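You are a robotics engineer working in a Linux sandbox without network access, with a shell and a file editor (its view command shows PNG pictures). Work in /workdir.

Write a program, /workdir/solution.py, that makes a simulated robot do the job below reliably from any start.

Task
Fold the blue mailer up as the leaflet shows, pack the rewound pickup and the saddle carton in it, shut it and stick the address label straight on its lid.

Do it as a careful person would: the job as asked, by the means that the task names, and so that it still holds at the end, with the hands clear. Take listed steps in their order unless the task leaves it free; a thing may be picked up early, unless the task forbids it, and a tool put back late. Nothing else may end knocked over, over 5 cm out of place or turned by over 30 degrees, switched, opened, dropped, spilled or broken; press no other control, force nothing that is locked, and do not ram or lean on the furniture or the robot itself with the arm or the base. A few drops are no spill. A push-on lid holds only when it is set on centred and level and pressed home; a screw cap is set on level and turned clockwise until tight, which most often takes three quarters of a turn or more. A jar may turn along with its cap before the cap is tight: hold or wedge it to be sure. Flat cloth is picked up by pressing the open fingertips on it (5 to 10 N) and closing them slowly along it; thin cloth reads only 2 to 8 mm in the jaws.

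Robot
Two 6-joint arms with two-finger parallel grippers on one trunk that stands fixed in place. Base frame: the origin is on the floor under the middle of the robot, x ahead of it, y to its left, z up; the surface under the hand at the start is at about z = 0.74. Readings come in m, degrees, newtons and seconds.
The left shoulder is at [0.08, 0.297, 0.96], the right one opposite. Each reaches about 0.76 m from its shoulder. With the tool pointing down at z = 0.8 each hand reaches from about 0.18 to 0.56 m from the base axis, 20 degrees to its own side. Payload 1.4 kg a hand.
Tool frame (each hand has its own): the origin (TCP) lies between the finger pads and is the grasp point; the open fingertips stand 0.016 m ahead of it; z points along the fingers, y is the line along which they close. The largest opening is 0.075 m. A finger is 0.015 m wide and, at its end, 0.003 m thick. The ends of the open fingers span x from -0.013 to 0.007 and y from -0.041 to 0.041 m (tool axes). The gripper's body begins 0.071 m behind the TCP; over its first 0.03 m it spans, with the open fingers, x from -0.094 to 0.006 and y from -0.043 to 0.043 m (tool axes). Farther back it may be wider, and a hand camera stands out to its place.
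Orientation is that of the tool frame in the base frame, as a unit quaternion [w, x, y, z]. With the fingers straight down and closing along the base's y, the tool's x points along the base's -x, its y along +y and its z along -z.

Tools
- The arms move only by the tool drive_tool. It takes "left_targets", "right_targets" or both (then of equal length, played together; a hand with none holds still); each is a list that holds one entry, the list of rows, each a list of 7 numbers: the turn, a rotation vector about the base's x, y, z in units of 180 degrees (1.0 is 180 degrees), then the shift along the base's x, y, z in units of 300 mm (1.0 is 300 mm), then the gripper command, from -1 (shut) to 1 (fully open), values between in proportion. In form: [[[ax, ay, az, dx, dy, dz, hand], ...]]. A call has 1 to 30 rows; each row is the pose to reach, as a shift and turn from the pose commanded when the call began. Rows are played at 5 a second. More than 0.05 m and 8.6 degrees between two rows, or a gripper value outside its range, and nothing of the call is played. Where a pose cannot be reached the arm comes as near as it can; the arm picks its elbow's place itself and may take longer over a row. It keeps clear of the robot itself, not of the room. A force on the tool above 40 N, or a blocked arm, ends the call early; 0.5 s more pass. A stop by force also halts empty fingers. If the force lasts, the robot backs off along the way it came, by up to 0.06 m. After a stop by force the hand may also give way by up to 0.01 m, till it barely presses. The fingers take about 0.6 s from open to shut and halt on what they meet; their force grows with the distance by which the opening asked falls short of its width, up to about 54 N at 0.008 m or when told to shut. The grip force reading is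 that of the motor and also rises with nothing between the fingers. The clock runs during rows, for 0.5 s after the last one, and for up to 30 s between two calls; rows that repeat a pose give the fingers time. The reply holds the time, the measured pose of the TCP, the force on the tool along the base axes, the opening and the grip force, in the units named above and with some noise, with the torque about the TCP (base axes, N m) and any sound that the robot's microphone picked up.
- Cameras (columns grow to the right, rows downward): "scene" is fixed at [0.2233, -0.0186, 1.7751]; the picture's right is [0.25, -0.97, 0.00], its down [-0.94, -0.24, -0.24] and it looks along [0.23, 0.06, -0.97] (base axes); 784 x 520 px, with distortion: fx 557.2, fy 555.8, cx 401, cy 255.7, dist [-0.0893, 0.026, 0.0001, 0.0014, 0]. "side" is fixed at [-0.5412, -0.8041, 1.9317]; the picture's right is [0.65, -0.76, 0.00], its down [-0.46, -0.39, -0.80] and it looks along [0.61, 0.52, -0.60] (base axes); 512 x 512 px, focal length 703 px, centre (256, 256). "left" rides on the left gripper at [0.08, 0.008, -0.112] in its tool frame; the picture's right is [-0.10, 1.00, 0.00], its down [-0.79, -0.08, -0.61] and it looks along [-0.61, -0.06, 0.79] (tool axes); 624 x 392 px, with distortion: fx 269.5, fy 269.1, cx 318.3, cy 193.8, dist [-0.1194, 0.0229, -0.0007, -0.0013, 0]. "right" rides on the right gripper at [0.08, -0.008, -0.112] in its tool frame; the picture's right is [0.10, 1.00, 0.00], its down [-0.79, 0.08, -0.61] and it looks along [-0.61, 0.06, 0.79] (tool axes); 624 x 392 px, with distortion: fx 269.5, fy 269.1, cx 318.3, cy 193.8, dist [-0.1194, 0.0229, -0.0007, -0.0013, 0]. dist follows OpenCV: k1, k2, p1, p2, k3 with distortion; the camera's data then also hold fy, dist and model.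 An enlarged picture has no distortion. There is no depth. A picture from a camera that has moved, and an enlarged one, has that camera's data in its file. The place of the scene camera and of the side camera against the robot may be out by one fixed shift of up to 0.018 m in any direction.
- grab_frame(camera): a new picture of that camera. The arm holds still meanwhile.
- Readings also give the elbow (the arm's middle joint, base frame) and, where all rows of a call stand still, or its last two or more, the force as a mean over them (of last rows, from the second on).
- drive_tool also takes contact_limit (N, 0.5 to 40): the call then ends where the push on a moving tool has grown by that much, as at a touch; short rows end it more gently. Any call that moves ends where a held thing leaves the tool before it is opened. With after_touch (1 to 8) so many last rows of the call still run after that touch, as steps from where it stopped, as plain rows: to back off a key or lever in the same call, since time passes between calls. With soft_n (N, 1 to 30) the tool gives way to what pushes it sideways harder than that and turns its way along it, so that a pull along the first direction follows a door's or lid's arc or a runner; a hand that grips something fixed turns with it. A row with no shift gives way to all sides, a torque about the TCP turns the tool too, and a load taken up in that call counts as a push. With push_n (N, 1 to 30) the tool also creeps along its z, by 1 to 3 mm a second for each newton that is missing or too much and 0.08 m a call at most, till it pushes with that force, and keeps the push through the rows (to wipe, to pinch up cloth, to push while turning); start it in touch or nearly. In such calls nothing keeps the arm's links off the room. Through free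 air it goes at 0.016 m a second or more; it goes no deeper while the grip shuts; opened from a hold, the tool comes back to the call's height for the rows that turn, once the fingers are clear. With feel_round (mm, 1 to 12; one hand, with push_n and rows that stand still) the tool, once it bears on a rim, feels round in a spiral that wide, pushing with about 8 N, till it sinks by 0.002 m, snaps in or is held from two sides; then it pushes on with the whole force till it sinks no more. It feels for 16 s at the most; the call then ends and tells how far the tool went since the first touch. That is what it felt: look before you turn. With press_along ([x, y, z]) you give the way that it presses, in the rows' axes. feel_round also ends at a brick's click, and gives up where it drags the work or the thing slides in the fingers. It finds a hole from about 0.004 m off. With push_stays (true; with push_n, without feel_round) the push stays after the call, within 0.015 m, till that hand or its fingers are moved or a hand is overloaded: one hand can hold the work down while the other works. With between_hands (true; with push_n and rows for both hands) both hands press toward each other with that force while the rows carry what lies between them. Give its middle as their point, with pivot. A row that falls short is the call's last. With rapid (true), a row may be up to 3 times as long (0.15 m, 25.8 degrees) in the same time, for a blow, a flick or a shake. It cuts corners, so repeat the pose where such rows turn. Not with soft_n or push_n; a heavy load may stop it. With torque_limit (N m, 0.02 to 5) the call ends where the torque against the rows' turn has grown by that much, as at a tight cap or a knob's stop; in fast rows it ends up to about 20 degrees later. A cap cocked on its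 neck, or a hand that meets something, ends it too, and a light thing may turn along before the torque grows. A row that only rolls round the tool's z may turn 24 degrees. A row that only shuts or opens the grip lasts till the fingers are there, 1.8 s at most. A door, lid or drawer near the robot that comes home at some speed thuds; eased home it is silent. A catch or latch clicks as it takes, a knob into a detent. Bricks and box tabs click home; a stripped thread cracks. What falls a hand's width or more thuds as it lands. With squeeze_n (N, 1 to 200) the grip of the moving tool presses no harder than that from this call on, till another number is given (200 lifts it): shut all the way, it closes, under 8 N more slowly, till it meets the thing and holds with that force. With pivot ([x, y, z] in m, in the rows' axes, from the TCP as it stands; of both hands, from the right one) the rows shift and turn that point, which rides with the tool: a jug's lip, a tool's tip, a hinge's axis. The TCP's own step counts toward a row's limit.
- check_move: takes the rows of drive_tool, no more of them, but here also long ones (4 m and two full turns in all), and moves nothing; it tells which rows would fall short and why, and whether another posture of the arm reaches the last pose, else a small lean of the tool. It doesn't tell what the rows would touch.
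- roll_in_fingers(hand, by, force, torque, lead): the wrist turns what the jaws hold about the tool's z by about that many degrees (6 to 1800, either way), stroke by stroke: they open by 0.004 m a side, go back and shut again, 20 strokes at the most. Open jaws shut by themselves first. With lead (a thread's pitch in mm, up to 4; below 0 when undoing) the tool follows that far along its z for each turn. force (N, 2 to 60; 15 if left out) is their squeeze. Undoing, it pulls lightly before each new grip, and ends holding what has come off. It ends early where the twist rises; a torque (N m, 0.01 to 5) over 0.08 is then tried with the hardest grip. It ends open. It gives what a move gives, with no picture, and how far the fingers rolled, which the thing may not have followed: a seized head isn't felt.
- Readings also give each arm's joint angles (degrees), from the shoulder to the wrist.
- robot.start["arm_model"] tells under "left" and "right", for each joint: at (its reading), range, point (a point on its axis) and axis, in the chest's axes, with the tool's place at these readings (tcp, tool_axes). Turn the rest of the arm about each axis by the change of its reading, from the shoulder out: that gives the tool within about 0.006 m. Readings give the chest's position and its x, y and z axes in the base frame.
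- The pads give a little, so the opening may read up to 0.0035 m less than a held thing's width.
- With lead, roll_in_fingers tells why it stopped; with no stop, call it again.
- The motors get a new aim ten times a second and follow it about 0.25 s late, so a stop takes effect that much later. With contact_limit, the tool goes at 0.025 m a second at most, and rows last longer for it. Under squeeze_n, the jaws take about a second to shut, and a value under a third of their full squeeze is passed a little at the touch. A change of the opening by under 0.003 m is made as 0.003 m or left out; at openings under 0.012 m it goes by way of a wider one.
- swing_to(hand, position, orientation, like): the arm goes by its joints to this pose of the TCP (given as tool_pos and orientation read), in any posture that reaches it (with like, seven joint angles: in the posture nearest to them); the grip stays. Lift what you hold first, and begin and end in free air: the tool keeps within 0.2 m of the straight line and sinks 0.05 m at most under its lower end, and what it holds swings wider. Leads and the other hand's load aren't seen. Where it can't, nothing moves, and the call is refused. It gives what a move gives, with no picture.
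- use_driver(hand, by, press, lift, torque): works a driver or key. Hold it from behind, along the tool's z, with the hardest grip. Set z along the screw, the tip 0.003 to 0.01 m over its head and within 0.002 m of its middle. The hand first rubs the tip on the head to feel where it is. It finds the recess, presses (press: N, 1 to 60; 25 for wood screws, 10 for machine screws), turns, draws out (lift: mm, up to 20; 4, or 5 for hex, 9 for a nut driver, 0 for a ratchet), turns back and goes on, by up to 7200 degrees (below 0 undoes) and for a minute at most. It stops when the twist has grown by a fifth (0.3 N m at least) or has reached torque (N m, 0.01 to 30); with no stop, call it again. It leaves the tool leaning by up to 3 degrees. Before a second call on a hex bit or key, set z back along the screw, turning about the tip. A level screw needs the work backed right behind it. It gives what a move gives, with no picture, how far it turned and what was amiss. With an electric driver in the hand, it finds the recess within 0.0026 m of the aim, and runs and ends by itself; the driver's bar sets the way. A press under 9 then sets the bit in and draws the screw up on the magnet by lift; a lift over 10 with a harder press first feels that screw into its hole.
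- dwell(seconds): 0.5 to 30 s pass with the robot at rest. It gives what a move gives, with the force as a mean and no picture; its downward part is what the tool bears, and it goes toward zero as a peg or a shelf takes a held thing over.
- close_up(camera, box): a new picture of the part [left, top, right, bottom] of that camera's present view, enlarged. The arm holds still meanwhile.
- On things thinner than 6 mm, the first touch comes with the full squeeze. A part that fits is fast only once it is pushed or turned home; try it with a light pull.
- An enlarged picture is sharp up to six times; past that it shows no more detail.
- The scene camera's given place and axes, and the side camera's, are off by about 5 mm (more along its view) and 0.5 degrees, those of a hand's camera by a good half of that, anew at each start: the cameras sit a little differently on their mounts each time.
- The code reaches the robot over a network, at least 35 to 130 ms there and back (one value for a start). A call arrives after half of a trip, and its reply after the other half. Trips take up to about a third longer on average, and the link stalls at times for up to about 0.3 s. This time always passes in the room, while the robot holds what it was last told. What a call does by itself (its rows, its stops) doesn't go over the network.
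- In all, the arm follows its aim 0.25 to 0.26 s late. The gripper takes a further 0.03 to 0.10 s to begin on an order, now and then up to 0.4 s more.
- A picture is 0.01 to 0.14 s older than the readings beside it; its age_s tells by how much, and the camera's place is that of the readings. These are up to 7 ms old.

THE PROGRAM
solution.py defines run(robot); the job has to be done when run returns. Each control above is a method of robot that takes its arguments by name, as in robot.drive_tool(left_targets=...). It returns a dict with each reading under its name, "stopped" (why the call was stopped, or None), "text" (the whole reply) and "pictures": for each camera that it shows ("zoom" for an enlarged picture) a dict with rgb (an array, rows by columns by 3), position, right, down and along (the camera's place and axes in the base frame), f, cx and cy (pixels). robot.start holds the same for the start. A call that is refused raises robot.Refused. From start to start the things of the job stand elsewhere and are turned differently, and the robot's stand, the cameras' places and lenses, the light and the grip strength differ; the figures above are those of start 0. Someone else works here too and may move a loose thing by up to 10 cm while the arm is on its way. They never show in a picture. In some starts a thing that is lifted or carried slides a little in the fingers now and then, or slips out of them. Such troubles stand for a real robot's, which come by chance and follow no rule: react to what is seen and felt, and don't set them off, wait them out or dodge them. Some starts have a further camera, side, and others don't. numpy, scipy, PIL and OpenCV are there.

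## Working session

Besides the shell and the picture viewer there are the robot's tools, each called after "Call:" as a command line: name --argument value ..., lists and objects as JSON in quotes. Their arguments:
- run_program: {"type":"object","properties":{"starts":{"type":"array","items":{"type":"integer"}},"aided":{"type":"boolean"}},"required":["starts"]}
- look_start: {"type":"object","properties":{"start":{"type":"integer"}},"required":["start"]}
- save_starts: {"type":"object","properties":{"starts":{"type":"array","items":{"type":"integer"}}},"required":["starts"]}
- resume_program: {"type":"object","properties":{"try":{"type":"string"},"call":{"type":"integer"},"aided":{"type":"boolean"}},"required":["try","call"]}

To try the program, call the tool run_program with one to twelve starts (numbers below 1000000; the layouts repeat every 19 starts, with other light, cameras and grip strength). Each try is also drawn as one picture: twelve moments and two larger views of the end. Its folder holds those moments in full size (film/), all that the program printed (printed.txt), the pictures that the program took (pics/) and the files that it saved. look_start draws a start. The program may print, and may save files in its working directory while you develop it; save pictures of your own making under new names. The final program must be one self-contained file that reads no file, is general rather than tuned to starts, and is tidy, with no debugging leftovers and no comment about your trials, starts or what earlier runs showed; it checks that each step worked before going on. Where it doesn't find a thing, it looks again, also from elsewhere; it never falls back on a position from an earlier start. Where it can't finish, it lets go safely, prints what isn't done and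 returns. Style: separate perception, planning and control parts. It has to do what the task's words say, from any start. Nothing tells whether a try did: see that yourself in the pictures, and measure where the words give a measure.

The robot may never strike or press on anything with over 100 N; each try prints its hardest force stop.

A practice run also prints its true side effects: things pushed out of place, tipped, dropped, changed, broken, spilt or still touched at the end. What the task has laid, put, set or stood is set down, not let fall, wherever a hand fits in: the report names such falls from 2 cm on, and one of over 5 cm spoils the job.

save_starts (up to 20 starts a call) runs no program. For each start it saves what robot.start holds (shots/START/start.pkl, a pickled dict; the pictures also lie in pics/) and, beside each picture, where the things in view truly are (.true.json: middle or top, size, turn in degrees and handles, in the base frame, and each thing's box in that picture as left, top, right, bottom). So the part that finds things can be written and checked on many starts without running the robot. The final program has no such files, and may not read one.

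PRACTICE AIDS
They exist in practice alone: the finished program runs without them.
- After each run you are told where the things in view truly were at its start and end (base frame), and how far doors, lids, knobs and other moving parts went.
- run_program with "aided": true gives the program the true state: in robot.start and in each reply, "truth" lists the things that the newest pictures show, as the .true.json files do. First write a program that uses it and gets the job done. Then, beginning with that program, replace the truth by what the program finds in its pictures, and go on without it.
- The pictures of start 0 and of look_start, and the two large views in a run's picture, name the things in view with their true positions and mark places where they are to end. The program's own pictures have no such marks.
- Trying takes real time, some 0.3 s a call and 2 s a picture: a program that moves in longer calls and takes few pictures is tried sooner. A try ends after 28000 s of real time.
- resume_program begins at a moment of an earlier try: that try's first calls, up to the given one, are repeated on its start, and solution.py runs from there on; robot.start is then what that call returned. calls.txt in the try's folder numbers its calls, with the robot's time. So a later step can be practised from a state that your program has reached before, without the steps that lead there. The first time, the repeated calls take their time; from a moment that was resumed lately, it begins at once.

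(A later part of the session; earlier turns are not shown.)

```bash
cd /workdir; cat dev/job.py dev/harness.py dev/fake.py dev/dry.py dev/e32.py dev/mk.sh dev/out.sh; cat src/45_tracking.py
```

```text
# ---------------- dev job
class Job(Folder):
    def __init__(s,robot): Worker.__init__(s,Spy(robot))
    def survey(s):
        v=s.rig.look('scene'); s.room=Room((),*table_edges(v)); ey=s.room.left_edge
        s.note('leaflet',find_figure(v,'leaflet',(660,0),220,np.arange(-110,-69,3))); s.note('feeder',find_figure(v,'feeder',(450,-330),220,np.arange(-150,-29,6)))
        for n in ITEMS: s.note(n,find_figure(v,n,(400,ey-230),240,np.arange(0,180,8)))
    def observe(s,cam='scene'):
        old=s.mailer; dd=dict(s.doubts); look=s.rig.look; got=[]
        s.rig.look=lambda *a: got.append(look(*a)) or got[-1]
        t=time.time(); ok=Worker.observe(s,cam); del s.rig.look; spy=s.rig.robot; keep(s,got[0],old,dd); d=inverse(old.frame)@s.mailer.frame; A=s.mailer.angles
        if 'blue mailer' in spy.truth: s.fix=s.mailer.frame@inverse(spy.frame()) if ok and spy.truth['blue mailer']['tilt']<3 else s.fix
        T={k:a for k,a in spy.angles().items() if k in spy.fresh}
        print(f'[{spy.n}] {"seen" if ok else "UNSEEN"} {cam[0]} d{np.round(d[:3,3]).astype(int).tolist()}y{yaw_of(d):.0f}'.replace(', ',','),' '.join(f'{SHORT[k]}={a:.0f}'+(f'?{s.doubts[k]:.0f}' if s.doubts[k]>6 else '')+(f'!{T[k]:.0f}' if abs(T.get(k,a)-a)>4 else '') for k,a in A.items() if abs(a)>3.5 or abs(T.get(k,a)-a)>4))
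        return ok
    def choose(s,ways,others=None):
        t=time.time()
        try: way,st=Worker.choose(s,ways,others)
        except Trouble: diagnose(s,ways,8,others); raise
        if way is getattr(s,'last',None): return way,st
        s.last=way; print(f'way {way.hand} {way.maker.__name__}{str([d for d in way.details if not isinstance(d,(dict,np.ndarray))]).replace(" ","")} {time.time()-t:.0f}s',s.attitude(sum(st,[]))); return way,st
    def pin(s,way,stops):
        hand=OTHER[way.hand]; old=s.pins.get(hand); Worker.pin(s,way,stops)
        if old is not s.pins[hand]: s.show('pin '+s.attitude(s.pins[hand][:1])+' ',hand,s.pins[hand][0])
    def transfer(s,name,goals):
        a=s.things[name]; Worker.transfer(s,name,goals); b=s.things[name]; print('moved',name,a[:2,3],round(yaw_of(a)),'->',b[:2,3],round(yaw_of(b))); checkpoint(s,s.rig,str(s.rig.robot.n))
    def show(s,tag,hand,stop=None):
        rig=s.rig; spy=rig.robot; I=inverse(s.mailer.frame); T=I@rig.tip(hand); m=I@s.fix@spy.frame(); want=(stop.mailer if stop else s.mailer).angles
        e=I[:3,:3]@(rig.tip(hand)-stop.pose)[:3,3] if stop else np.zeros(0); r=lambda v:str(np.round(v).astype(int).tolist()).replace(' ','')
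        print(f'[{spy.n}] {tag} {hand[0]}{r(T[:3,3])} e{r(e)} F{r(I[:3,:3]@rig.force(hand))} o{rig.opening(hand):.1f} M{r(m[:2,3])}y{yaw_of(m):.0f}t{spy.truth["blue mailer"]["tilt"]}',
              ' '.join(f'{SHORT[k]}={a:.0f}/{want[k]:.0f}' for k,a in spy.angles().items() if k in spy.fresh and max(abs(a-s.mailer.angles[k]),abs(a-want[k]))>4.5))
    def attitude(s,stops):
        I=inverse(s.mailer.frame); f=lambda v: f'{np.degrees(np.arctan2(v[1],v[0])):.0f}'
        o=[f'{np.degrees(np.arccos(-T[2,2])):.0f}@{f(-T[:3,2])}c{f(T[:3,0])}' for T in (I@x.pose for x in stops)]
        o=[x for i,x in enumerate(o) if i==0 or x!=o[i-1]]
        return ' '.join(o if len(o)<7 else [o[int(i)] for i in np.linspace(0,len(o)-1,6)])
    def zoom(s,h,name,r=35): save(s.rig.look(h,s.rig.tip(h)[:3,3],r),name)
    def play(s,hand,stops,hold=1):
        every=getattr(s,'every',99)
        for i in range(0,len(stops),every):
            part=stops[i:i+every]; s.rig.follow(hand,part,hold); s.show(f'{i+len(part)}/{len(stops)}',hand,part[-1])
        if stops: s.expect(stops[-1].mailer)
    def perform(s,way,*a,**k):
        Worker.perform(s,way,*a,**k); checkpoint(s,s.rig,str(s.rig.robot.n))
    def way_for(s,*steps):
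        c=best_way(s.rig.arms,s.room,s.mailer,steps[0](s.mailer))[0]
        if c>3.5: print('cost',round(c,1)); diagnose(s,steps[0](s.mailer),3)
        return Worker.way_for(s,*steps)
    def slide(s,goal):
        print('slide to',goal[:2,3],round(yaw_of(goal)),'from',s.mailer.frame[:2,3],round(yaw_of(s.mailer.frame))); Worker.slide(s,goal)
def keep(j,v,old,doubts):
    spy=j.rig.robot; os.makedirs('views',exist_ok=True)
    d={k:getattr(v,k) for k in ('frame','given','focal','centre','dist','hand')}; d['jpg']=cv2.imencode('.png',v.rgb)[1]
    d|=dict(truth=j.mailer.frame,angles=j.mailer.angles|{k:a for k,a in spy.angles().items() if k in spy.fresh},fresh=set(spy.fresh),guess=(old.frame,old.angles),doubts=doubts,balls=[j.rig.balls(h)[0] for h in HANDS],things=dict(j.things))
    pickle.dump(d,open(f'views/{spy.n:03d}.pkl','wb'))
def resume(robot,path):
    j,spy=restore(robot,'/workdir/runs/'+path); j.rig.robot=spy; j.rig.reply=robot.start; j.mailer=j.mailer.folded({})
    for a in j.rig.arms.values(): a.load=NO_LOAD
    upgrade(j)
    if not hasattr(j,'things'): j.things={}; j.pins={}; j.scene0=None; j.survey()
    return j
def why(arm,room,stops,others=None):
    for i,st in enumerate(stops):
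        ok=np.flatnonzero(np.isfinite(st.cost)); q,js=arm.solve(st.poses[ok]); g=js>4; o=f'stop {i}: n {len(ok)} joints ok {g.sum()} (best {js.max(initial=-99):.0f})'
        if g.any():
            b=arm.balls(q[g],st.opening); sl=room.slack(b,st.mailer,st.touch,st.ignore,others); k=sl.argmax(); o+=f' room ok {(sl>-3).sum()} (best {sl.max():.1f})'
            if sl.max()<0:
                c=b[k]; parts={n:st.mailer.distances(c,[n])-BALL_RADII-(CLEAR_IN_TOUCH if n in st.touch else CLEAR) for n in PANELS if n not in st.ignore}
                parts|={n:B.distances(c)-BALL_RADII-CLEAR for n,B in (room.blocks|{'platform':PLATFORM}).items() if n not in st.ignore}
                parts['table']=c[:,2]-BALL_RADII-TABLE-(CLEAR_IN_TOUCH if 'table' in st.touch else CLEAR)
                o+=' '+' '.join(f'{n}:{v.min():.0f}(back {BALL_BACK[v.argmin()]:.0f})' for n,v in parts.items() if v.min()<0)
            if (sl>-3).any(): continue
        print(o)
    for n in range(1,len(stops)+1):
        if not np.isfinite(plan_stroke(arm,room,stops[:n],others)): print('dies at',n-1); break
    I=inverse(stops[0].mailer.frame); f=lambda v: f'{np.degrees(np.arctan2(v[1],v[0])):.0f}'
    for k in (max(n-2,0),n-1):
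        st=stops[k]; c=rate(arm,room,st,np.arange(len(st.cost)),others); o=np.argsort(c)[:8]
        print(k,np.isfinite(c).sum(),[f'{np.degrees(np.arccos(-T[2,2])):.0f}@{f(-T[:3,2])}c{f(T[:3,0])}:{x:.1f}' for T,x in zip(I@st.poses[o],c[o])])
def reason(arm,room,st,others=None):
    ok=np.flatnonzero(np.isfinite(st.cost)); q,js=arm.solve(st.poses[ok]); g=js>4
    if not g.any():
        k=js.argmax(); d=np.degrees(np.minimum(q[k]-arm.limits[:,0],arm.limits[:,1]-q[k])); return f'j{d.argmin()}:{js[k]:.0f}'
    b=arm.balls(q[g],st.opening); sl=room.slack(b,st.mailer,st.touch,st.ignore,others); c=b[sl.argmax()]
    if sl.max()>-3: return 'turn'
    parts={SHORT.get(n,n):st.mailer.distances(c,[n])-BALL_RADII-(CLEAR_IN_TOUCH if n in st.touch else CLEAR) for n in PANELS if n not in st.ignore}
    parts|={n:B.distances(c)-BALL_RADII-(14 if n=='platform' else CLEAR) for n,B in (room.blocks|{'platform':PLATFORM}).items() if n not in st.ignore}
    parts['table']=c[:,2]-BALL_RADII-TABLE-(CLEAR_IN_TOUCH if 'table' in st.touch else CLEAR)
    n=min(parts,key=lambda n:parts[n].min()); return f'{n}:{parts[n].min():.0f}b{BALL_BACK[parts[n].argmin()]:.0f}'
def diagnose(j,ways,n=8,others=None):
    got=[]
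    for w in ways:
        k,h,c=[d for d in w.details if not isinstance(d,(dict,np.ndarray))],w.hand,w.cost
        stops=sum(w.strokes(j.mailer),[]); arm=j.rig.arms[h]
        bad=[i for i,st in enumerate(stops) if not np.isfinite(rate(arm,j.room,st,np.flatnonzero(np.isfinite(st.cost)),others)).any()]
        got.append((len(bad)+c/10,h,k,bad,stops))
    for _,h,k,bad,stops in sorted(got,key=lambda g:g[0])[:n]:
        print(h[0],k,len(stops),' '.join(f'{i}={reason(j.rig.arms[h],j.room,stops[i],others)}' for i in bad[:7]) or f'{plan_stroke(j.rig.arms[h],j.room,stops,others):.1f}')
def upgrade(j):
    if not hasattr(j,'doubts'): j.doubts=dict.fromkeys(PANELS,2.)
    j.rig.__dict__.setdefault('clicks',0); j.every=99
    for h,p in getattr(j,'pins',{}).items():
        if not isinstance(p,list): j.pins[h]=[p,Stop(p.pose,j.mailer,p.opening,speed=40),Stop(pose(15*Z)@p.pose,j.mailer,p.opening)]
# ---------------- dev harness
import signal, pickle, os, time, json
np.set_printoptions(precision=1, suppress=True, linewidth=200)
def watchdog(sec):
    def boom(*a): raise RuntimeError('watchdog')
    signal.signal(signal.SIGALRM,boom); signal.alarm(sec)
SHORT={n:''.join(w[0] for w in n.split()) if ' ' in n else n for n in PANELS}
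def truth_name(n):
    return n.replace('blue mailer ','').replace('wall top','top').replace(' wall','').replace('lid wing','wing').replace(' flap','')
class Spy:
    def __init__(s,robot):
        s.robot=robot; s.start=robot.start; s.n=0; s.truth={}; s.fresh=set(); s.take(robot.start); s.Refused=getattr(robot,'Refused',Exception); s.hist=[]
    def take(s,r):
        if 'truth' in r:
            s.fresh=set()
            for t in r['truth']: s.truth[truth_name(t['name'])]=t; s.fresh.add(truth_name(t['name']))
    def __getattr__(s,k):
        f=getattr(s.robot,k)
        def call(**kw):
            r=f(**kw); s.n+=1; s.take(r)
            if k!='check_move':
                extra=[l for l in r['text'].split('\n') if not l.startswith(('time','left_','right_','chest','left joints','right joints','taken','stops so far')) and 'f, cx' not in l]
                if r['stopped'] or extra: print(f'  !![{s.n}]',r['stopped'],[e[:170] for e in extra])
            return r
        return call
    def frame(s):
        t=s.truth['blue mailer']; return flat_pose(t['centre'][0]*1000,t['centre'][1]*1000,t['yaw'],TABLE)@pose((0,-51.5*(1-cos(t.get('tilt',0))),0))
    def angles(s): return {k:t['now'] for k,t in s.truth.items() if 'now' in t and k in CREASES}
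def rep(rig,M,tag=''):
    s=rig.robot; I=inverse(M); o=f'[{s.n}] {tag:9s}'
    for h in HANDS:
        t=rig.tip(h)
        if t[2,3]<880: o+=f' {h[0]}{np.round((I@t)[:3,3]).astype(int)}e{I[:3,:3]@(t-rig.aim(h))[:3,3]}F{I[:3,:3]@rig.force(h)}'.replace('  ',' ')
    if 'blue mailer' in s.truth:
        m=s.truth['blue mailer']; o+=f' M{np.round(apply(I,np.array(m["centre"])*1000)).astype(int)}y{wrap(m["yaw"]-yaw_of(M)):.0f}t{m["tilt"]}'
    print(o,' '.join(f'{SHORT[k]}{"=" if k in s.fresh else "~"}{a:.0f}' for k,a in s.angles().items() if abs(a)>0.9))
def save(view,name): cv2.imwrite(name+'.jpg',view.rgb[:,:,::-1])
def checkpoint(obj,rig,name):
    obj.last=None; spy=rig.robot; rig.robot=None; rig.reply={k:v for k,v in rig.reply.items() if k!='pictures'}
    sg=rig.calibration.sightings; rig.calibration.sightings=[]
    with open(f'ck_{name}.pkl','wb') as f: Pk(f).dump((obj,spy.n,spy.truth))
    rig.robot=spy; rig.calibration.sightings=sg; print(f'CK {name} {spy.n}')
class Pk(pickle.Pickler):
    def persistent_id(s,o):
        if isinstance(o,type) and globals().get(o.__name__) is o and o.__module__ not in ('builtins',) and not o.__module__.startswith(('scipy','numpy')): return o.__name__
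    def reducer_override(s,o):
        c=type(o)
        if globals().get(c.__name__) is c and not c.__module__.startswith(('scipy','numpy','builtins')):
            import copyreg; return copyreg._reconstructor,(c,object,None),o.__dict__
        return NotImplemented
class Un(pickle.Unpickler):
    def persistent_load(s,n): return globals()[n]
def restore(robot,path):
    obj,n,truth=Un(open(path,'rb')).load(); spy=Spy(robot); spy.n=n; spy.truth=truth|spy.truth; return obj,spy
def tool(M,p,lean,cam):
    z=-unit(lean); x=np.asarray(cam,float); x=unit(x-z*(x@z))
    return M@pose(p,np.c_[x,np.cross(z,x),z])
class Fake:
    """Perfect tracking, no physics, no pictures."""
    def __init__(s,n):
        import glob
        s.start=pickle.load(open(f'/workdir/shots/{n}/start.pkl','rb')); t={}
        for f in glob.glob(f'/workdir/shots/{n}/pics/*.true.json'):
            d=json.load(open(f))
            for x in (d if isinstance(d,list) else d.get('things',d)): t[x['name']]=x
        s.start['truth']=list(t.values()); s.r={k:v for k,v in s.start.items() if k not in('pictures','truth')}; s.r['text']='time'; s.rows=0
    def drive_tool(s,**kw):
        for h in HANDS:
            if h+'_targets' in kw:
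                rows=np.array(kw[h+'_targets'][0]); s.rows+=len(rows); r=rows[-1]; w,x,y,z=s.r[h+'_orientation']
                q=(Rotation.from_rotvec(r[:3]*np.pi)*Rotation.from_quat([x,y,z,w])).as_quat()
                s.r=s.r|{h+'_orientation':[q[3],*q[:3]],h+'_tool_pos':np.array(s.r[h+'_tool_pos'])+r[3:6]*.3,h+'_opening':(r[6]+1)*.0375}
        return s.r
    def dwell(s,seconds): s.rows+=5*seconds; return s.r
def fake_job(n):
    j=Job(Fake(n)); j.mailer=Mailer(j.rig.robot.frame()); j.fix=np.eye(4); j.truth_blocks()
    for h in HANDS: j.park(h)
    return j
import sys
exec(open('/workdir/solution.py').read()); exec(open('/workdir/dev/fake.py').read()); exec(open('/workdir/dev/sv.py').read())
os.makedirs('/tmp/dry',exist_ok=True); os.chdir('/tmp/dry'); N=int(sys.argv[1])
def resume(robot,path):
    job,spy=restore(robot,'/workdir/runs/'+path); job.rig.robot=spy; job.mailer=job.mailer.folded({})
    robot.r=robot.r|{k:v for k,v in job.rig.reply.items() if k not in('truth','text')}; spy.truth=Un(open('/workdir/runs/'+path,'rb')).load()[2]
    if not hasattr(job,'things'): job.things={}; job.pins={}; job.room=layout_room(N)[0]; job.things=pickle.load(open('/workdir/dev/rooms.pkl','rb'))[N]['things']
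    upgrade(job)
    for a in job.rig.arms.values(): a.load=NO_LOAD
    return job
save=Rig.look=Job.zoom=Job.show=lambda *a,**k:None
def _obs(s,*a): s.doubts=dict.fromkeys(PANELS,2.); return True
Job.observe=_obs
Rig.tip=lambda s,h: s.want[h] if h in getattr(s,'want',{}) else s.read_tip(h)
_follow=Rig.follow_together
def follow(s,strokes,*a,**k):
    r=_follow(s,strokes,*a,**k); s.want=getattr(s,'want',{})|{h:st[-1].pose for h,st in strokes.items()}; return r
Rig.follow_together=follow
def checkpoint(*a): pass
f=Fake(N); run(f); print('sim s',f.rows/5)
def run(robot):
    watchdog(900)
    j=resume(robot,'050_start3/ck_154.pkl'); rig=j.rig; spy=rig.robot
    j.mailer=j.mailer.folded({'left outer':0,'left top':26,'left inner':0})
    j.roll_side('left',True); j.roll_side('right',False); j.park('right'); j.park('left'); j.observe('scene'); checkpoint(j,rig,'box')
#!/bin/bash
cd /workdir; cat src/*.py dev/harness.py dev/job.py "$@" > solution.py; python3 -m py_compile solution.py; date +%T
#!/bin/bash
cd /workdir; n=$(ls -d runs/* | tail -1 | cut -c1-8); for d in ${n}_*; do echo "== $d"; cut -c1-${1:-250} $d/printed.txt | tail -${2:-70}; done; date +%T


# ======================================================================================
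# Perception: the mailer as it is being folded
# ======================================================================================

NAMES = list(PANELS)
MARK_PANEL, MARK_POINT, MARK_OUTWARD, MARK_CUT = (np.array(column) for column in zip(
    *((NAMES.index(name), *rest) for name, *rest in outline_marks(4))))
MARK_FLUTED = MARK_CUT & (np.abs(MARK_OUTWARD[:, 1]) > 0.5)


def carries(crease, name):
    """Whether a panel moves when a crease is bent."""
    return name is not None and (name == crease or carries(crease, PANELS[name].parent))


MARK_MOVED_BY = np.array([[carries(crease, name) for crease in NAMES] for name in NAMES])[MARK_PANEL]


def card_depths(mailer, eye, rays):
    """How far each ray from an eye goes before it meets the card."""
    depths = np.full(len(rays), np.inf)
    for name, frame in mailer.panel_frames().items():
        start, ways = apply(inverse(frame), eye), rays @ frame[:3, :3]
        far = (CARD / 2 - start[2]) / (ways[:, 2] + 1e-9)
        inside = ((start[:2] + far[:, None] * ways[:, :2]) @ PANELS[name].normals.T < PANELS[name].limits).all(1)
        depths = np.where(inside & (far > 0), np.minimum(depths, far), depths)
    return depths


def hidden_by(spheres, eye, rays, depths):
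    """Which rays pass through one of the spheres (x, y, z, radius) before they end."""
    along = rays @ (spheres[:, :3] - eye).T
    beside = ((spheres[:, :3] - eye) ** 2).sum(1) - along ** 2
    return ((beside < (spheres[:, 3] + 0.012 * along) ** 2) & (along > 1.2 * spheres[:, 3]) & (along < depths[:, None] + spheres[:, 3])).any(1)


class Edges:
    """The mailer's edges that a camera should see, and the evidence for each to either side of it in the picture."""

    def __init__(self, view, mailer, spheres, reach, chosen=True):
        eye, marks = view.frame[:3, 3], np.flatnonzero(chosen & np.ones(len(MARK_CUT), bool))
        frames = np.array(list(mailer.panel_frames().values()))[MARK_PANEL[marks]]
        middle = (frames[:, :3, :3] @ MARK_POINT[marks, :, None])[..., 0] + frames[:, :3, 3]
        outward, up = (frames[:, :3, :3] @ MARK_OUTWARD[marks, :, None])[..., 0], frames[:, :3, 2]
        facing = np.sign(((eye - middle) * up).sum(1))[:, None] * up
        rim = (unit(eye - middle) * outward).sum(1)
        points = middle + facing * np.where(MARK_CUT[marks] & ~MARK_FLUTED[marks] & (rim > 0), -CARD / 2, CARD / 2)[:, None]
        pixels, normals = edge_normals(view, points, outward - 0.02 * facing, np.cross(outward, up))
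        depths, rays = np.linalg.norm(points - eye, axis=1), unit(points - eye)
        seen = view.shows(points, 4) & (rays @ view.frame[:3, 2] > 0.45) & (card_depths(mailer, eye, rays) > depths - 6)
        seen &= (np.abs((rays * up).sum(1)) > 0.06) & ~hidden_by(spheres, eye, rays, depths)
        bare = np.isinf(card_depths(mailer, eye, view.rays(pixels + 3 * normals)))
        stark = bare | (MARK_FLUTED[marks] & (rim * CARD * view.focal[0] / depths > 2))
        neighbours = np.array([mailer.angles[name] for name in NAMES])[MARK_PANEL[marks]]
        on_own_crease = (MARK_OUTWARD[marks] * np.array([PANELS[name].outward for name in NAMES])[MARK_PANEL[marks]]).sum(1) < -0.9
        seen &= stark | MARK_CUT[marks] | (on_own_crease & (neighbours > 20))
        self.marks, self.points, self.pixels, self.normals, self.stark = (a[seen] for a in (marks, points, pixels, normals, stark))
        self.offsets = np.arange(-int(reach), int(reach) + 0.1, 0.5)
        self.evidence = np.zeros((len(self.marks), len(self.offsets)))
        if len(self.marks):
            places = self.pixels[:, None] + self.normals[:, None] * np.arange(-int(reach) - 1.5, int(reach) + 1.6, 0.5)[:, None]
            blue, shade = sample(view.blue, places), np.log(sample(view.smooth, places)[..., 2])
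            (inside, outside), step = (blue[:, :-6], blue[:, 6:]), np.abs(shade[:, :-6] - shade[:, 6:])
            self.evidence = np.nan_to_num((inside > 0.12) * np.where(
                self.stark[:, None], np.clip((inside - outside) / 0.4 - 0.15, 0, 1.5) * (outside < 0.25),
                np.clip(step / 0.25 - 0.2, 0, 0.6) * (outside > 0.12))) ** 2

    def matches(self, width):
        """For each edge point, the likeliest offset of its picture within a width, and the trust in that."""
        weights = self.evidence * np.exp(-0.5 * (self.offsets / width) ** 2)
        total = weights.sum(1)
        return weights @ self.offsets / (total + 1e-9), total / (total + 0.7)

    def support(self, width):
        """How much speaks for these edges, less what their absence speaks against them."""
        return (self.matches(width)[1] - np.where(self.stark, 0.35, 0.1)).sum()


def track_mailer(view, mailer, spheres, doubts, shift):
    """Fit the mailer's pose, as this camera has it, and its creases to a picture.

    The doubts tell by how many degrees each crease may be off, the shift by how far the whole may be."""
    spread = np.r_[shift, shift, 3, 1, 1, shift / 3, [doubts[name] for name in NAMES]]
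    distance = np.linalg.norm(mailer.point(0, 0, 20) - view.frame[:3, 3])
    guess, x = mailer, np.zeros(len(spread))
    for width in np.geomspace(max(1.2 * shift * view.focal[0] / distance, 3), 1.5, 14):
        edges = Edges(view, mailer, spheres, 2.5 * width + 1)
        offsets, trust = edges.matches(width)
        slopes = np.stack([((view.project(edges.points + way) - edges.pixels) * edges.normals).sum(1) for way in np.eye(3)], 1)
        frames = [guess.frame] * 3 + list(mailer.panel_frames().values())
        hinges = [(np.zeros(3), way) for way in np.eye(3)] + [(panel.hinge, panel.axis) for panel in PANELS.values()]
        turns = np.stack([(np.cross(frame[:3, :3] @ axis, edges.points - apply(frame, hinge)) * slopes).sum(1)
                          for frame, (hinge, axis) in zip(frames, hinges)], 1)
        turns[:, 3:] *= MARK_MOVED_BY[edges.marks]
        jacobian = np.c_[slopes @ guess.frame[:3, :3], np.radians(turns)]
        weighted = jacobian.T * trust / (2 + width) ** 2
        information = weighted @ jacobian + np.diag(spread ** -2.0)
        x += np.linalg.solve(information, weighted @ offsets - x / spread ** 2)
        mailer = Mailer(guess.frame @ small_motion(x), {name: guess.angles[name] + more for name, more in zip(NAMES, x[6:])})
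    return Sight(mailer, Edges(view, mailer, spheres, 5), np.sqrt(np.diag(np.linalg.inv(information))), x / spread)


class Sight:
    """The mailer as fitted to a picture, with how well it fits and how sure each crease's angle is."""

    def __init__(self, mailer, edges, errors, surprise):
        self.mailer, self.doubts, self.place_doubt = mailer, dict(zip(NAMES, errors[6:])), errors[:2].max()
        self.score = edges.support(1.5) - np.minimum(surprise ** 2, 9).sum() / 2
        matched = edges.matches(1.5)[1][edges.stark] > 0.3
        self.good = matched.sum() > 30 and matched.mean() > 0.65

    def levelled(self, about):
        """The mailer laid level again, turned about a point."""
        frame = self.mailer.frame
        axes = turn(Z, yaw_of(frame))
        return self.mailer.moved(pose(about - axes @ apply(inverse(frame), about), axes))


def scan_crease(view, mailer, spheres, name):
    """The angle of one crease that a picture supports best, wherever the crease is believed to be."""
    angles, marks = np.arange(0, 161, 4), MARK_MOVED_BY[:, NAMES.index(name)]
    support = [Edges(view, mailer.folded({name: angle}), spheres, 7, marks).support(2.5) for angle in angles]
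    return angles[np.argmax(support - np.abs(angles - mailer.angles[name]) / 30)]


def see_mailer(view, mailer, spheres, doubts):
    """The best fit from several first guesses; creases that are much in doubt are searched all round."""
    def best(*sights):
        return max(sights, key=lambda sight: sight.score)

    sight = best(*(track_mailer(view, mailer, spheres, doubts, shift) for shift in (4, 10)))
    if not sight.good:
        sight = best(sight, *(track_mailer(view, mailer.moved(mailer.frame @ flat_pose(*step, 0)), spheres, doubts, 12)
                              for step in itertools.product((-22, 0, 22), (-22, 0, 22), (-7, 7))))
    for name in [name for name in CREASES if doubts[name] > 9]:
        angle = scan_crease(view, sight.mailer, spheres, name)
        if abs(angle - sight.mailer.angles[name]) > 8:
            other = track_mailer(view, sight.mailer.folded({name: angle}), spheres, doubts, 4)
            sight = other if other.score > sight.score + 3 else sight
    return sight
```

```bash
cd /workdir; cat src/40_perception.py; cat dev/cal.py | head -90
```

```text
# ======================================================================================
# Perception: pictures, the flat blank, calibration
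# ======================================================================================

WORK_AREA = np.array([400, -50, TABLE])


class View:
    """A picture with the camera that took it."""

    def __init__(self, picture):
        self.rgb = np.asarray(picture["rgb"])
        left, _, right = np.linalg.svd(np.c_[picture["right"], picture["down"], picture["along"]])
        self.given = pose(1000 * np.asarray(picture["position"]), left @ right)
        self.frame = self.given
        self.focal = np.array([picture["f"], picture.get("fy", picture["f"])], float)
        self.centre = np.array([picture["cx"], picture["cy"]], float) - 0.5
        self.dist = np.array(picture.get("dist", np.zeros(5)), float)
        self.size = np.array(self.rgb.shape[1::-1])
        self.hand = self.motor = None
        self.smooth = cv2.GaussianBlur(self.rgb.astype(np.float32), (0, 0), 0.8) + 6
        self.blue = (self.smooth[..., 2] - self.smooth[..., 0]) / (self.smooth[..., 2] + self.smooth[..., 0])

    def colours(self):
        """Which pixels show each of the colours that matter, judged against the table's own colour."""
        rows, columns = np.nonzero(self.blue[::8, ::8] < -0.15)
        nearest = np.argsort(np.linalg.norm(self.on_level(8 * np.c_[columns, rows], TABLE) - WORK_AREA, axis=1))[:400]
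        table = np.median(self.smooth[8 * rows[nearest], 8 * columns[nearest]], 0) if len(rows) > 9 else (140, 105, 68)
        red, green, blue = np.moveaxis(np.log(self.smooth / table), -1, 0)
        green, blue = green - red, blue - red
        colours = {"table": (np.abs(green) < 0.07) & (np.abs(blue) < 0.2) & (red > -0.65),
                   "blue": green > 0.5,
                   "white": (red > 0.05) & (blue > 0.4) & (green < 0.5),
                   "dark": (green < 0.5) & ((red < -0.75) | ((red < -0.3) & (blue > 0.35))),
                   "yellow": (green > 0.03) & (blue < -0.33)}
        colours |= {"print": colours["dark"] | colours["yellow"], "paper": (blue > 0.4) & ~colours["dark"]}
        return {name: mask.astype(np.float32) for name, mask in colours.items()}

    def project(self, points, frame=None):
        """Pixels of points in the room; those far outside the lens's field come out off the picture."""
        frame = self.frame if frame is None else frame
        local = (np.asarray(points, float) - frame[:3, 3]) @ frame[:3, :3]
        depth = np.maximum(local[..., 2], 1.0)
        x, y = local[..., 0] / depth, local[..., 1] / depth
        r2 = np.minimum(x * x + y * y, 3.2)
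        k1, k2, p1, p2, k3 = self.dist
        radial = 1 + k1 * r2 + k2 * r2 ** 2 + k3 * r2 ** 3
        near = r2 < 3.2
        bent = np.stack([x * radial + near * (2 * p1 * x * y + p2 * (r2 + 2 * x * x)),
                         y * radial + near * (p1 * (r2 + 2 * y * y) + 2 * p2 * x * y)], -1)
        return bent * self.focal + self.centre

    def rays(self, pixels):
        if not len(pixels):
            return np.zeros((0, 3))
        matrix = np.array([[self.focal[0], 0, self.centre[0]], [0, self.focal[1], self.centre[1]], [0, 0, 1]])
        stop = (cv2.TERM_CRITERIA_COUNT, 20, 0)
        flat = cv2.undistortPointsIter(np.asarray(pixels, float).reshape(-1, 1, 2), matrix, self.dist, None, None, stop)
        return unit(np.c_[flat[:, 0], np.ones(len(flat))] @ self.frame[:3, :3].T)

    def on_level(self, pixels, height):
        rays = self.rays(pixels)
        return self.frame[:3, 3] + rays * ((height - self.frame[2, 3]) / rays[:, 2:])

    def shows(self, points, margin=0):
        pixels = self.project(points)
        return ((pixels >= margin) & (pixels < self.size - margin)).all(-1)

    def top_view(self, image, plane, reach, step):
        """The image laid onto a plane: rows along its Y, columns along its X, from -reach to reach."""
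        line = np.arange(-reach, reach + 0.1 * step, step)
        grid = np.stack([*np.meshgrid(line, line), np.zeros((len(line),) * 2)], -1)
        return sample(image, self.project(apply(plane, grid)))


def sample(image, pixels):
    pixels = np.clip(pixels, -9, 9999).astype(np.float32)
    return cv2.remap(image, pixels[..., 0], pixels[..., 1], cv2.INTER_LINEAR,
                     borderMode=cv2.BORDER_CONSTANT, borderValue=(np.nan,) * 4)


def outline_marks(step):
    """Points along the panels' edges: (panel, point in the flat blank, outward direction, is it a cut edge)."""
    marks = []
    flat = Mailer(np.eye(4))
    for name, panel in PANELS.items():
        for a, b in zip(panel.outline, np.roll(panel.outline, -1, 0)):
            length = np.linalg.norm(b - a)
            if length < 6:
                continue
            along = (b - a) / length
            outward = np.array([along[1], -along[0], 0])
            count = max(1, int((length - 4) / step))
            for s in 2 + (np.arange(count) + 0.5) * (length - 4) / count:
                point = np.array([*(a + along * s), CARD / 2])
                marks.append((name, point, outward, flat.distances(point[None] + 4 * outward)[0] > 2))
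    return marks


BLANK_EDGE = np.array([(point, outward) for _, point, outward, cut in outline_marks(5) if cut])


def box_corners(size, middle=(0, 0, 0)):
    return np.array(list(itertools.product((-0.5, 0.5), repeat=3))) * size + middle


FIGURES = {
    "blank": [("blue", np.c_[panel.outline, np.full(len(panel.outline), CARD)]) for panel in PANELS.values()],
    "pickup": [("dark", box_corners(SIZES["pickup"], (0, 0, 8)))],
    "carton": [("print", box_corners(SIZES["carton"], (0, 0, 8.5))), ("yellow", box_corners((60, 14, 0), (0, 0, 17)))],
    "feeder": [("dark", box_corners(SIZES["feeder"], (0, 0, 37.5))), ("white", box_corners(SIZES["label"], LABEL_ON_FEEDER))],
    "leaflet": [("paper", box_corners((430, 50, 0), (0, 25, 0)) @ turn(X, LEAFLET_SLOPE).T)],
}


def search_figure(view, name, near, reach, yaws, step=3.0):
    """The pose on the table at which a thing's colours best match a picture, and the share that matches."""
    figure, eye, near = FIGURES[name], view.frame[:3, 3], np.asarray(near)[:2]

    def shadow(points, yaw):
        rays = apply(flat_pose(*near, yaw, TABLE), points) - eye
        return (eye + rays * (TABLE - eye[2]) / rays[:, 2:])[:, :2] - near

    shadows = [[shadow(points, yaw) for _, points in figure] for yaw in yaws]
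    half = int(max(np.abs(part).max() for parts in shadows for part in parts) / step + 14 / step) + 1
    reach = step * int(reach / step)
    names = sorted({colour for colour, _ in figure})
    seen = {colour: np.nan_to_num(view.top_view(view.colours[colour], pose((*near, TABLE)), reach + half * step, step))
            for colour in names + ["table"]}
    evidence = [seen[colour] - seen["table"] for colour in names] + [seen["table"] - np.max([seen[c] for c in names], 0)]
    best = (-np.inf, None)
    for yaw, parts in zip(yaws, shadows):
        paint = np.zeros((2 * half + 1,) * 2, np.uint8)
        for (colour, _), part in zip(figure, parts):
            corners = np.round((part / step + half) * 16).astype(np.int32)
            cv2.fillConvexPoly(paint, cv2.convexHull(corners), names.index(colour) + 1, shift=4)
        paint[(cv2.dilate(paint, np.ones((2 * int(9 / step) + 1,) * 2)) > 0) & (paint == 0)] = len(evidence)
        scores = sum(cv2.matchTemplate(image, (paint == i + 1).astype(np.float32), cv2.TM_CCORR) for i, image in enumerate(evidence))
        _, score, _, (column, row) = cv2.minMaxLoc(scores / np.count_nonzero(paint))
        if score > best[0]:
            best = (score, flat_pose(near[0] + column * step - reach, near[1] + row * step - reach, yaw, TABLE))
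    return best[1], best[0]


def find_figure(view, name, near, reach, yaws):
    """Search for a thing, then settle its pose finely; None if nothing in the picture is like it."""
    frame, score = search_figure(view, name, near, reach, yaws)
    for reach, yaws, step in ((21, np.arange(-8, 9, 2), 1.5), (4, np.arange(-2, 2.1, 0.5), 0.7)):
        frame, score = search_figure(view, name, frame[:2, 3], reach, yaw_of(frame) + yaws, step)
    return frame if score > 0.4 else None


def table_edges(view):
    """How near to the robot (x) and how far to the left (y) the table is seen to reach."""
    line = np.arange(-600, 601, 2.5)
    top = np.nan_to_num(view.top_view(view.colours["table"] + view.colours["blue"], pose(WORK_AREA), 600, 2.5))
    along_y, along_x = top[:, np.abs(line) < 140].mean(1), top[np.abs(line) < 260].mean(0)
    return WORK_AREA[0] + line[np.argmax(along_x > 0.6)], WORK_AREA[1] + line[::-1][np.argmax(along_y[::-1] > 0.6)]


def edge_normals(view, points, outward, along, frame=None):
    """Pixels of edge points and the directions across the edge in the picture."""
    pixels = view.project(points, frame)
    tangent = unit(view.project(points + along, frame) - pixels + 1e-9)
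    normals = np.stack([tangent[:, 1], -tangent[:, 0]], -1)
    flip = ((view.project(points + outward, frame) - pixels) * normals).sum(-1) < 0
    return pixels, np.where(flip[:, None], -normals, normals)


def blank_edges(view, blank, frame, reach):
    """Where the flat blank's edges show in a picture: their points on the blank, pixels and normals."""
    local, outward = BLANK_EDGE[:, 0].copy(), BLANK_EDGE[:, 1] @ blank[:3, :3].T
    facing = ((frame[:3, 3] - apply(blank, local)) * outward).sum(-1) > 0
    local[:, 2] = np.where(facing, 0, CARD)
    pixels, normals = edge_normals(view, apply(blank, local), outward, np.cross(outward, Z), frame)
    steps = np.arange(-reach - 3, reach + 3.1, 0.5)
    blue = sample(view.blue, pixels[:, None] + normals[:, None] * steps[:, None])
    fall = np.where((blue[:, :-12] > 0.12) & (blue[:, 12:] < -0.12), blue[:, 4:-8] - blue[:, 8:-4], 0)
    window = np.clip(fall.argmax(1)[:, None] + np.arange(-3, 4), 0, fall.shape[1] - 1)
    weights = np.take_along_axis(fall, window, 1) ** 2 + 1e-9
    found = pixels + normals * ((steps[6:-6][window] * weights).sum(1) / weights.sum(1))[:, None]
    seen = fall.max(1) > 0.1
    return local[seen], found[seen], normals[seen]


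def edge_errors(view, edges, blank, frame):
    local, found, normals = edges
    return ((view.project(apply(blank, local), frame) - found) * normals).sum(-1)


def fit_camera(view, blank, frame):
    """Move a camera until the blank's outline matches its picture; gives the pose and the edges."""
    scale = np.array([20, 20, 20, 4, 4, 4.0])
    about_blank = pose(blank[:3, 3])
    x = np.zeros(6)

    def moved(x):
        return about_blank @ small_motion(x) @ inverse(about_blank) @ frame

    for reach in (24, 14, 8, 4, 3):
        edges = blank_edges(view, blank, moved(x), reach)
        x = least_squares(lambda x: np.r_[edge_errors(view, edges, blank, moved(x)), x / scale], x,
                          loss="soft_l1", f_scale=max(0.5, reach / 10), x_scale=scale).x
    good = np.abs(edge_errors(view, edges, blank, moved(x))) < 1.5
    return moved(x), tuple(part[good] for part in edges)


def read_blank(view, near, reach, yaws):
    """Find the flat blank in a picture: its pose as that camera has it, and its edges; or None."""
    rough, score = search_figure(view, "blank", near, reach, yaws)
    if score < 0.15:
        return None
    frame, edges = fit_camera(view, rough, view.frame)
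    if len(edges[0]) < 45:
        return None
    seen = view.frame @ inverse(frame) @ rough
    return flat_pose(seen[0, 3], seen[1, 3], yaw_of(seen), TABLE), edges


def open_fingertips(view):
    """The apexes of the open fingers in their hand's picture: (point in the hand's frame, pixel) of those seen."""
    found = []
    for side in (-1, 1):
        apex = np.array([5.6, side * 39.7, 0])
        top, inside = view.project([apex, (3, side * 43, -25)], view.mount)
        offsets = np.stack(np.meshgrid(np.arange(-20, 20, 0.25), np.arange(-20, 45, 0.25)), -1)
        patch = sample(view.smooth, top + offsets)
        column, row = np.clip(4 * (inside - top + 20), 6, (153, 253)).astype(int)
        finger = np.median(patch[row - 6:row + 6, column - 6:column + 6], (0, 1))
        behind = np.median(patch[:25], (0, 1)) - finger
        if np.linalg.norm(behind) < 40 or patch[:25].std((0, 1)).max() > 12:
            continue
        labels = cv2.connectedComponents(((patch - finger) @ behind < 0.5 * behind @ behind).astype(np.uint8))[1]
        rows, columns = np.nonzero(labels == labels[row, column])
        if labels[row, column] and rows.min() > 25:
            found.append((apex, top + np.array([columns[rows < rows.min() + 6].mean(), rows.min()]) / 4 - 20))
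    return found


class Calibration:
    """What the readings and the cameras' data are off by, found from pictures of the flat blank."""

    def __init__(self, arms):
        self.arms = arms
        self.mounts = {camera: np.zeros(6) for camera in (*HANDS, "scene")}
        self.sightings = []
        self.fingertips = {hand: [] for hand in HANDS}

    def camera_frame(self, view, zero_error=None, mount=None):
        if view.hand is None:
            mount = self.mounts["scene"] if mount is None else mount
            return view.given @ small_motion(mount)
        arm = self.arms[view.hand]
        zero_error = arm.zero_error if zero_error is None else zero_error
        mount = self.mounts[view.hand] if mount is None else mount
        return arm.forward(view.motor + zero_error + view.sag) @ view.mount @ small_motion(mount)

    def solve(self, blank):
        """Fit the joints' zero errors, the cameras' mounts and the blank's pose; gives that pose."""
        spread = np.r_[[1.5] * 12, ([2.5] * 3 + [0.3] * 3) * 2, [11] * 3, [0.5] * 3, 30, 30, 5]

        def unpack(x):
            zero = {"left": np.radians(x[:6]), "right": np.radians(x[6:12]), None: None}
            mounts = {"left": x[12:18], "right": x[18:24], None: x[24:30]}
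            return zero, mounts, blank @ flat_pose(*x[30:], 0)

        def errors(x):
            zero, mounts, frame = unpack(x)
            parts = [x / spread]
            for view, edges in self.sightings:
                camera = self.camera_frame(view, zero[view.hand], mounts[view.hand])
                parts.append(edge_errors(view, edges, frame, camera) * 3 / np.sqrt(len(edges[0])))
            for hand in HANDS:
                for view, point, pixel in self.fingertips[hand]:
                    camera = view.mount @ small_motion(mounts[hand])
                    parts.append(view.project(point, camera) - pixel)
            return np.concatenate(parts)

        zero, mounts, frame = unpack(least_squares(errors, np.zeros(33), x_scale=spread, loss="soft_l1", max_nfev=20).x)
        for hand in HANDS:
            self.arms[hand].zero_error, self.mounts[hand] = zero[hand], mounts[hand]
        self.mounts["scene"] = mounts[None]
        return frame


CALIBRATION_POSES = [(0, 0, 0, 0, 170), (25, 30, 80, -30, 110), (-20, -30, 70, 30, 120), (30, -25, -20, 0, 100),
                     (-15, 30, -70, 20, 120), (20, 0, -100, -20, 130), (-25, 0, 20, 40, 90), (35, 10, 110, 0, 90)]
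OTHER={'left':'right','right':'left'}
class Job:
    def __init__(s,robot):
        s.rig=Rig(Spy(robot)); s.room=Room(); s.mailer=Mailer(pose((300,0,TABLE))); s.pinned={}
    def go(s,hand,goal,opening):
        rig=s.rig; t=time.time()
        route=plan_route(rig.arms[hand],s.room,s.mailer,(rig.tip(hand),rig.opening(hand)),(goal,opening),rig.balls(OTHER[hand]))
        if time.time()-t>1.5: print('route',round(time.time()-t,1))
        return rig.follow(hand,route)
    def park(s,hand,opening=0): s.go(hand,natural_pose(s.rig.arms[hand],(300,-SIDE[hand]*430,1000)),opening)
    def calibrate(s):
        rig=s.rig; cal=rig.calibration
        for h in HANDS: s.park(h,75)
        v=rig.look('scene'); blank,edges=read_blank(v,(330,0),240,np.arange(-150,-29,3))
        v=rig.look('scene',apply(blank,(0,60,0)),260); blank,edges=read_blank(v,blank[:2,3],9,[yaw_of(blank)]); cal.sightings.append((v,edges))
        s.mailer=Mailer(blank); s.scene0=rig.look('scene')
        for h in HANDS:
            arm=rig.arms[h]
            for pitch,side,roll,x,z in CALIBRATION_POSES:
                for k in np.arange(1,0,-0.1):
                    p=apply(blank,(x,30,z+40*(1-k))); p[0]=max(p[0],300+40*(1-k))
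                    T=natural_pose(arm,p,k*pitch,k*side*SIDE[h],k*roll*SIDE[h]); q,slack=arm.solve(T); c=arm.balls(q[None],75)
                    if slack>4 and s.room.slack(c,s.mailer)[0]>8 and (c[0,:,2]-BALL_RADII).min()>TABLE+60: break
                else: print('skip'); continue
                s.go(h,T,75); v=rig.look(h)
                cal.fingertips[h]+=[(v,*f) for f in open_fingertips(v)]
                got=read_blank(v,blank[:2,3],45,yaw_of(blank)+np.arange(-8,9,2))
                if got is None: print('none'); continue
                cal.sightings.append((v,got[1]))
            s.park(h)
        t=time.time(); blank=cal.solve(blank); s.mailer=Mailer(blank); s.fix=blank@inverse(rig.robot.frame())
        print('cal',[round(float(np.std(edge_errors(v,e,blank,cal.camera_frame(v)))),1) for v,e in cal.sightings])
        for h in HANDS:
            print(h,np.degrees(rig.arms[h].zero_error),cal.mounts[h]); cal.fingertips[h]=[]
        print(cal.mounts['scene'],blank[:2,3],yaw_of(blank),'truth',(inverse(blank)@rig.robot.frame())[:2,3],yaw_of(inverse(blank)@rig.robot.frame()))
    def truth_blocks(s):
        T=s.rig.robot.truth
        for n in ('rewound pickup','saddle carton'):
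            t=T[n]; s.room.blocks[n]=Block(s.fix@flat_pose(*np.array(t['centre'][:2])*1000,t['yaw'],748),np.array(t['size'])*1000)
        t=T['address label']; s.room.blocks['feeder']=Block(s.fix@flat_pose(*np.array(t['centre'][:2])*1000,t['yaw'],777.5)@pose((0,30.7,0)),(120,142,75))
    def sync(s,cam='scene',name=None,move=True):
        v=s.rig.look('scene',s.mailer.point(0,20,40),230) if cam=='scene' else s.rig.look(cam)
        if name: save(v,name)
        spy=s.rig.robot; F=s.fix@spy.frame(); d=inverse(s.mailer.frame)@F
        if move and (np.linalg.norm(d[:2,3])>1.6 or abs(yaw_of(d))>1.1): s.mailer=s.mailer.moved(F); print('  moved',d[:2,3],round(yaw_of(d),1))
        s.mailer=s.mailer.folded({k:a for k,a in spy.angles().items() if k in spy.fresh})
    def show(s,tag,hand,stop=None):
        rig=s.rig; spy=rig.robot; I=inverse(s.mailer.frame); T=I@rig.tip(hand); m=I@s.fix@spy.frame()
        e=I[:3,:3]@(rig.tip(hand)-stop.pose)[:3,3] if stop else ''
        print(f'[{spy.n}] {tag:8s}{hand[0]}{np.round(T[:3,3]).astype(int)} e{e} F{I[:3,:3]@rig.force(hand)} M{np.round(m[:2,3]).astype(int)}y{yaw_of(m):.0f}t{spy.truth["blue mailer"]["tilt"]}'.replace('  ',' ').replace('[ ','['),
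              ' '.join(f'{SHORT[k]}={a:.0f}' for k,a in spy.angles().items() if k in spy.fresh and abs(a-s.mailer.angles[k])>1.5))
    def attitude(s,stops):
        I=inverse(s.mailer.frame); f=lambda v: f'{np.degrees(np.arctan2(v[1],v[0])):.0f}'
        o=[f'{np.degrees(np.arccos(-T[2,2])):.0f}@{f(-T[:3,2])}c{f(T[:3,0])}' for T in (I@x.pose for x in stops)]
        return ' '.join(x if i==0 or x!=o[i-1] else '.' for i,x in enumerate(o))
    def unpin(s,hand):
        if hand in s.pinned:
            p=s.pinned.pop(hand); s.rig.follow(hand,[Stop(p.pose,s.mailer,p.opening,speed=40),Stop(pose(15*Z)@p.pose,s.mailer,p.opening)])
    def prepare(s,hand,stops,pin):
        rig=s.rig; arm=rig.arms[hand]; o=OTHER[hand]; t=time.time(); s.unpin(hand)
        c=plan_stroke(arm,s.room,stops)
        if not np.isfinite(c): why(arm,s.room,stops); raise Trouble('no stroke')
        swept=arm.balls(arm.solve(np.array([x.pose for x in stops]))[0],np.array([x.opening for x in stops]))
        pc=plan_pin(rig.arms[o],s.room,pin,[x.mailer for x in stops[2::2]],swept[::2]); assert np.isfinite(pc),'no pin'
        print(f'plan {time.time()-t:.1f}s cost {c:.1f}',s.attitude(stops),f'| pin {pc:.1f}',apply(inverse(s.mailer.frame),pin.pose[:3,3]),s.attitude([pin]))
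        old=s.pinned.get(o)
        if old is None or np.abs(old.pose-pin.pose).max()>0.01:
            s.unpin(o)
            if gaps(rig.balls(hand),rig.arms[o].balls(rig.arms[o].solve(pin.pose)[0][None],pin.opening))[0]<25: s.park(hand)
            s.go(o,pose(15*Z)@pin.pose,pin.opening); rig.follow(o,[Stop(pin.pose,s.mailer,pin.opening,-Z,speed=30),pin]); s.pinned[o]=pin; s.show('pin',o,pin)
        s.go(hand,stops[0].pose,stops[0].opening)
    def best(s,hand,options):
        arm=s.rig.arms[hand]; got=[(plan_stroke(arm,s.room,st[0])+c,k,st) for k,c,st in options]
        print('options',' '.join(f'{k}:{c:.1f}' for c,k,_ in got if np.isfinite(c))); return min(got,key=lambda g:g[0])[2]
    def zoom(s,h,name,r=35): save(s.rig.look(h,s.rig.tip(h)[:3,3],r),name)
    def play(s,hand,stops,tag='',every=1):
        for i in range(0,len(stops),every):
            part=stops[i:i+every]; s.rig.follow(hand,part); s.show(f'{tag}{i+len(part)-1}',hand,part[-1])
def resume(robot,path):
    job,spy=restore(robot,'/workdir/runs/'+path); job.rig.robot=spy; job.rig.reply=robot.start; return job

def why(arm,room,stops,others=None):
    for i,st in enumerate(stops):
        ok=np.flatnonzero(np.isfinite(st.cost)); q,js=arm.solve(st.poses[ok]); g=js>4; o=f'stop {i}: n {len(ok)} joints ok {g.sum()} (best {js.max(initial=-99):.0f})'
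        if g.any():
            b=arm.balls(q[g],st.opening); sl=room.slack(b,st.mailer,st.touch,st.ignore,others); k=sl.argmax(); o+=f' room ok {(sl>-3).sum()} (best {sl.max():.1f})'
            if sl.max()<0:
                c=b[k]; parts={n:st.mailer.distances(c,[n])-BALL_RADII-(CLEAR_IN_TOUCH if n in st.touch else CLEAR) for n in PANELS if n not in st.ignore}
```

```bash
cd /workdir; ls runs | tail -20; cut -c1-220 runs/061*/printed.txt | tail -50; cat dev/e31.py
```

```text
042_start6
043_start3
044_start3
045_start3
046_start3
047_start3
048_start3
049_start3
050_start3
051_start3
052_start3
053_start3
054_start3
055_start3
056_start3
057_start3
058_start3
059_start3
060_start3
061_start3
[219] in [-77, 2, 31] [0, 0, 1] 24.5 0.1 [89.6, 69.8, 106.1] [1, 0]
[220] close 9 [-79, 2, 31] [0, 0, 2] 9.0 10.8 [90.4, 69.0, 110.9] [1, 0]
[222] down [-79, 1, 29] [0, -1, 10] 9.4 11.0 [90.3, 73.5, 106.7] [1, 0]
  !![223] None ['heard: click']
[223] down [-80, 0, 24] [-1, 0, 13] 9.4 11.5 [90.3, 80.2, 100.2] [1, 0]
[224] down [-82, -1, 13] [1, 1, 15] 9.4 11.0 [90.0, 81.4, 99.0] [1, 0]
[227] off [-79, 2, 15] [1, 0, -1] 22.0 0.0 [89.5, 80.8, 98.4] [1, 0]
[229] in [-80, -1, 24] [0, 0, -1] 25.2 0.0 [89.5, 80.8, 98.4] [1, 0]
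[230] close 14 [-79, 0, 26] [1, 0, 0] 9.0 16.6 [90.3, 81.1, 99.2] [1, 0]
[232] down [-80, -1, 24] [0, -1, 8] 9.0 16.6 [90.2, 81.2, 99.2] [1, 0]
[233] down [-81, -2, 23] [0, 0, 15] 9.0 16.4 [90.3, 81.2, 99.2] [1, 0]
[234] down [-82, -3, 21] [0, -1, 20] 9.4 16.3 [90.3, 81.6, 98.8] [1, 0]
[235] down [-83, -6, 5] [0, 1, 18] 9.4 14.7 [90.2, 84.7, 95.8] [1, -1]
[238] off [-80, -2, 10] [-1, 1, -1] 21.6 0.1 [89.5, 84.2, 95.1] [1, -1]
[240] left [-80, -1, 70] [0, 0, -1] 24.5 0.0 [89.5, 84.2, 95.1] [1, -1]
CK left4 240
def run(robot):
    watchdog(900)
    j=resume(robot,'059_start3/ck_left3.pkl'); rig=j.rig; spy=rig.robot; j.every=99
    def tell(tag): A=spy.angles(); r=lambda v:np.round(v).astype(int).tolist(); I=inverse(j.mailer.frame); print(f'[{spy.n}]',tag,r((I@rig.tip('left'))[:3,3]),r(I[:3,:3]@rig.force('left')),round(rig.opening('left'),1),rig.reply['left_grasp_force'],[A['left '+k] for k in ('outer','top','inner')],r((I@j.fix@spy.frame())[:2,3]))
    def tab(n): save(rig.look('right',j.mailer.point(-77,0,3),18),n)
    T0=rig.tip('left')
    def at(z,o,f=0,x=-80,out=0): 
        T=T0.copy(); T[:3,3]=j.mailer.point(x,0,z); return Stop(T,j.mailer,o,j.mailer.direction(-out,0,f),speed=30)
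    rig.follow('left',[at(75,24,0,-78)])
    for sq in (9,14):
        rig.follow('left',[at(28,24,0,-78)]); tell('in')
        rig.follow('left',[at(28,14),at(28,0)],8,squeeze_n=sq); tell(f'close {sq}'); tab(f'a{sq}')
        for z,f in ((24,-8),(22,-14),(20,-19),(18,-24),(16,-28)):
            rig.follow('left',[at(z,0,f)],2); tell('down')
            if rig.tip('left')[2,3]-j.mailer.frame[2,3]<14: break
        tab(f'b{sq}')
        rig.follow('left',[at(14,0,0)],2); rig.follow('left',[at(14,22,0,-80)],3); tell('off'); tab(f'c{sq}')
    rig.follow('left',[at(75,24,0)],1,squeeze_n=200); tell('left'); checkpoint(j,rig,'left4')
```

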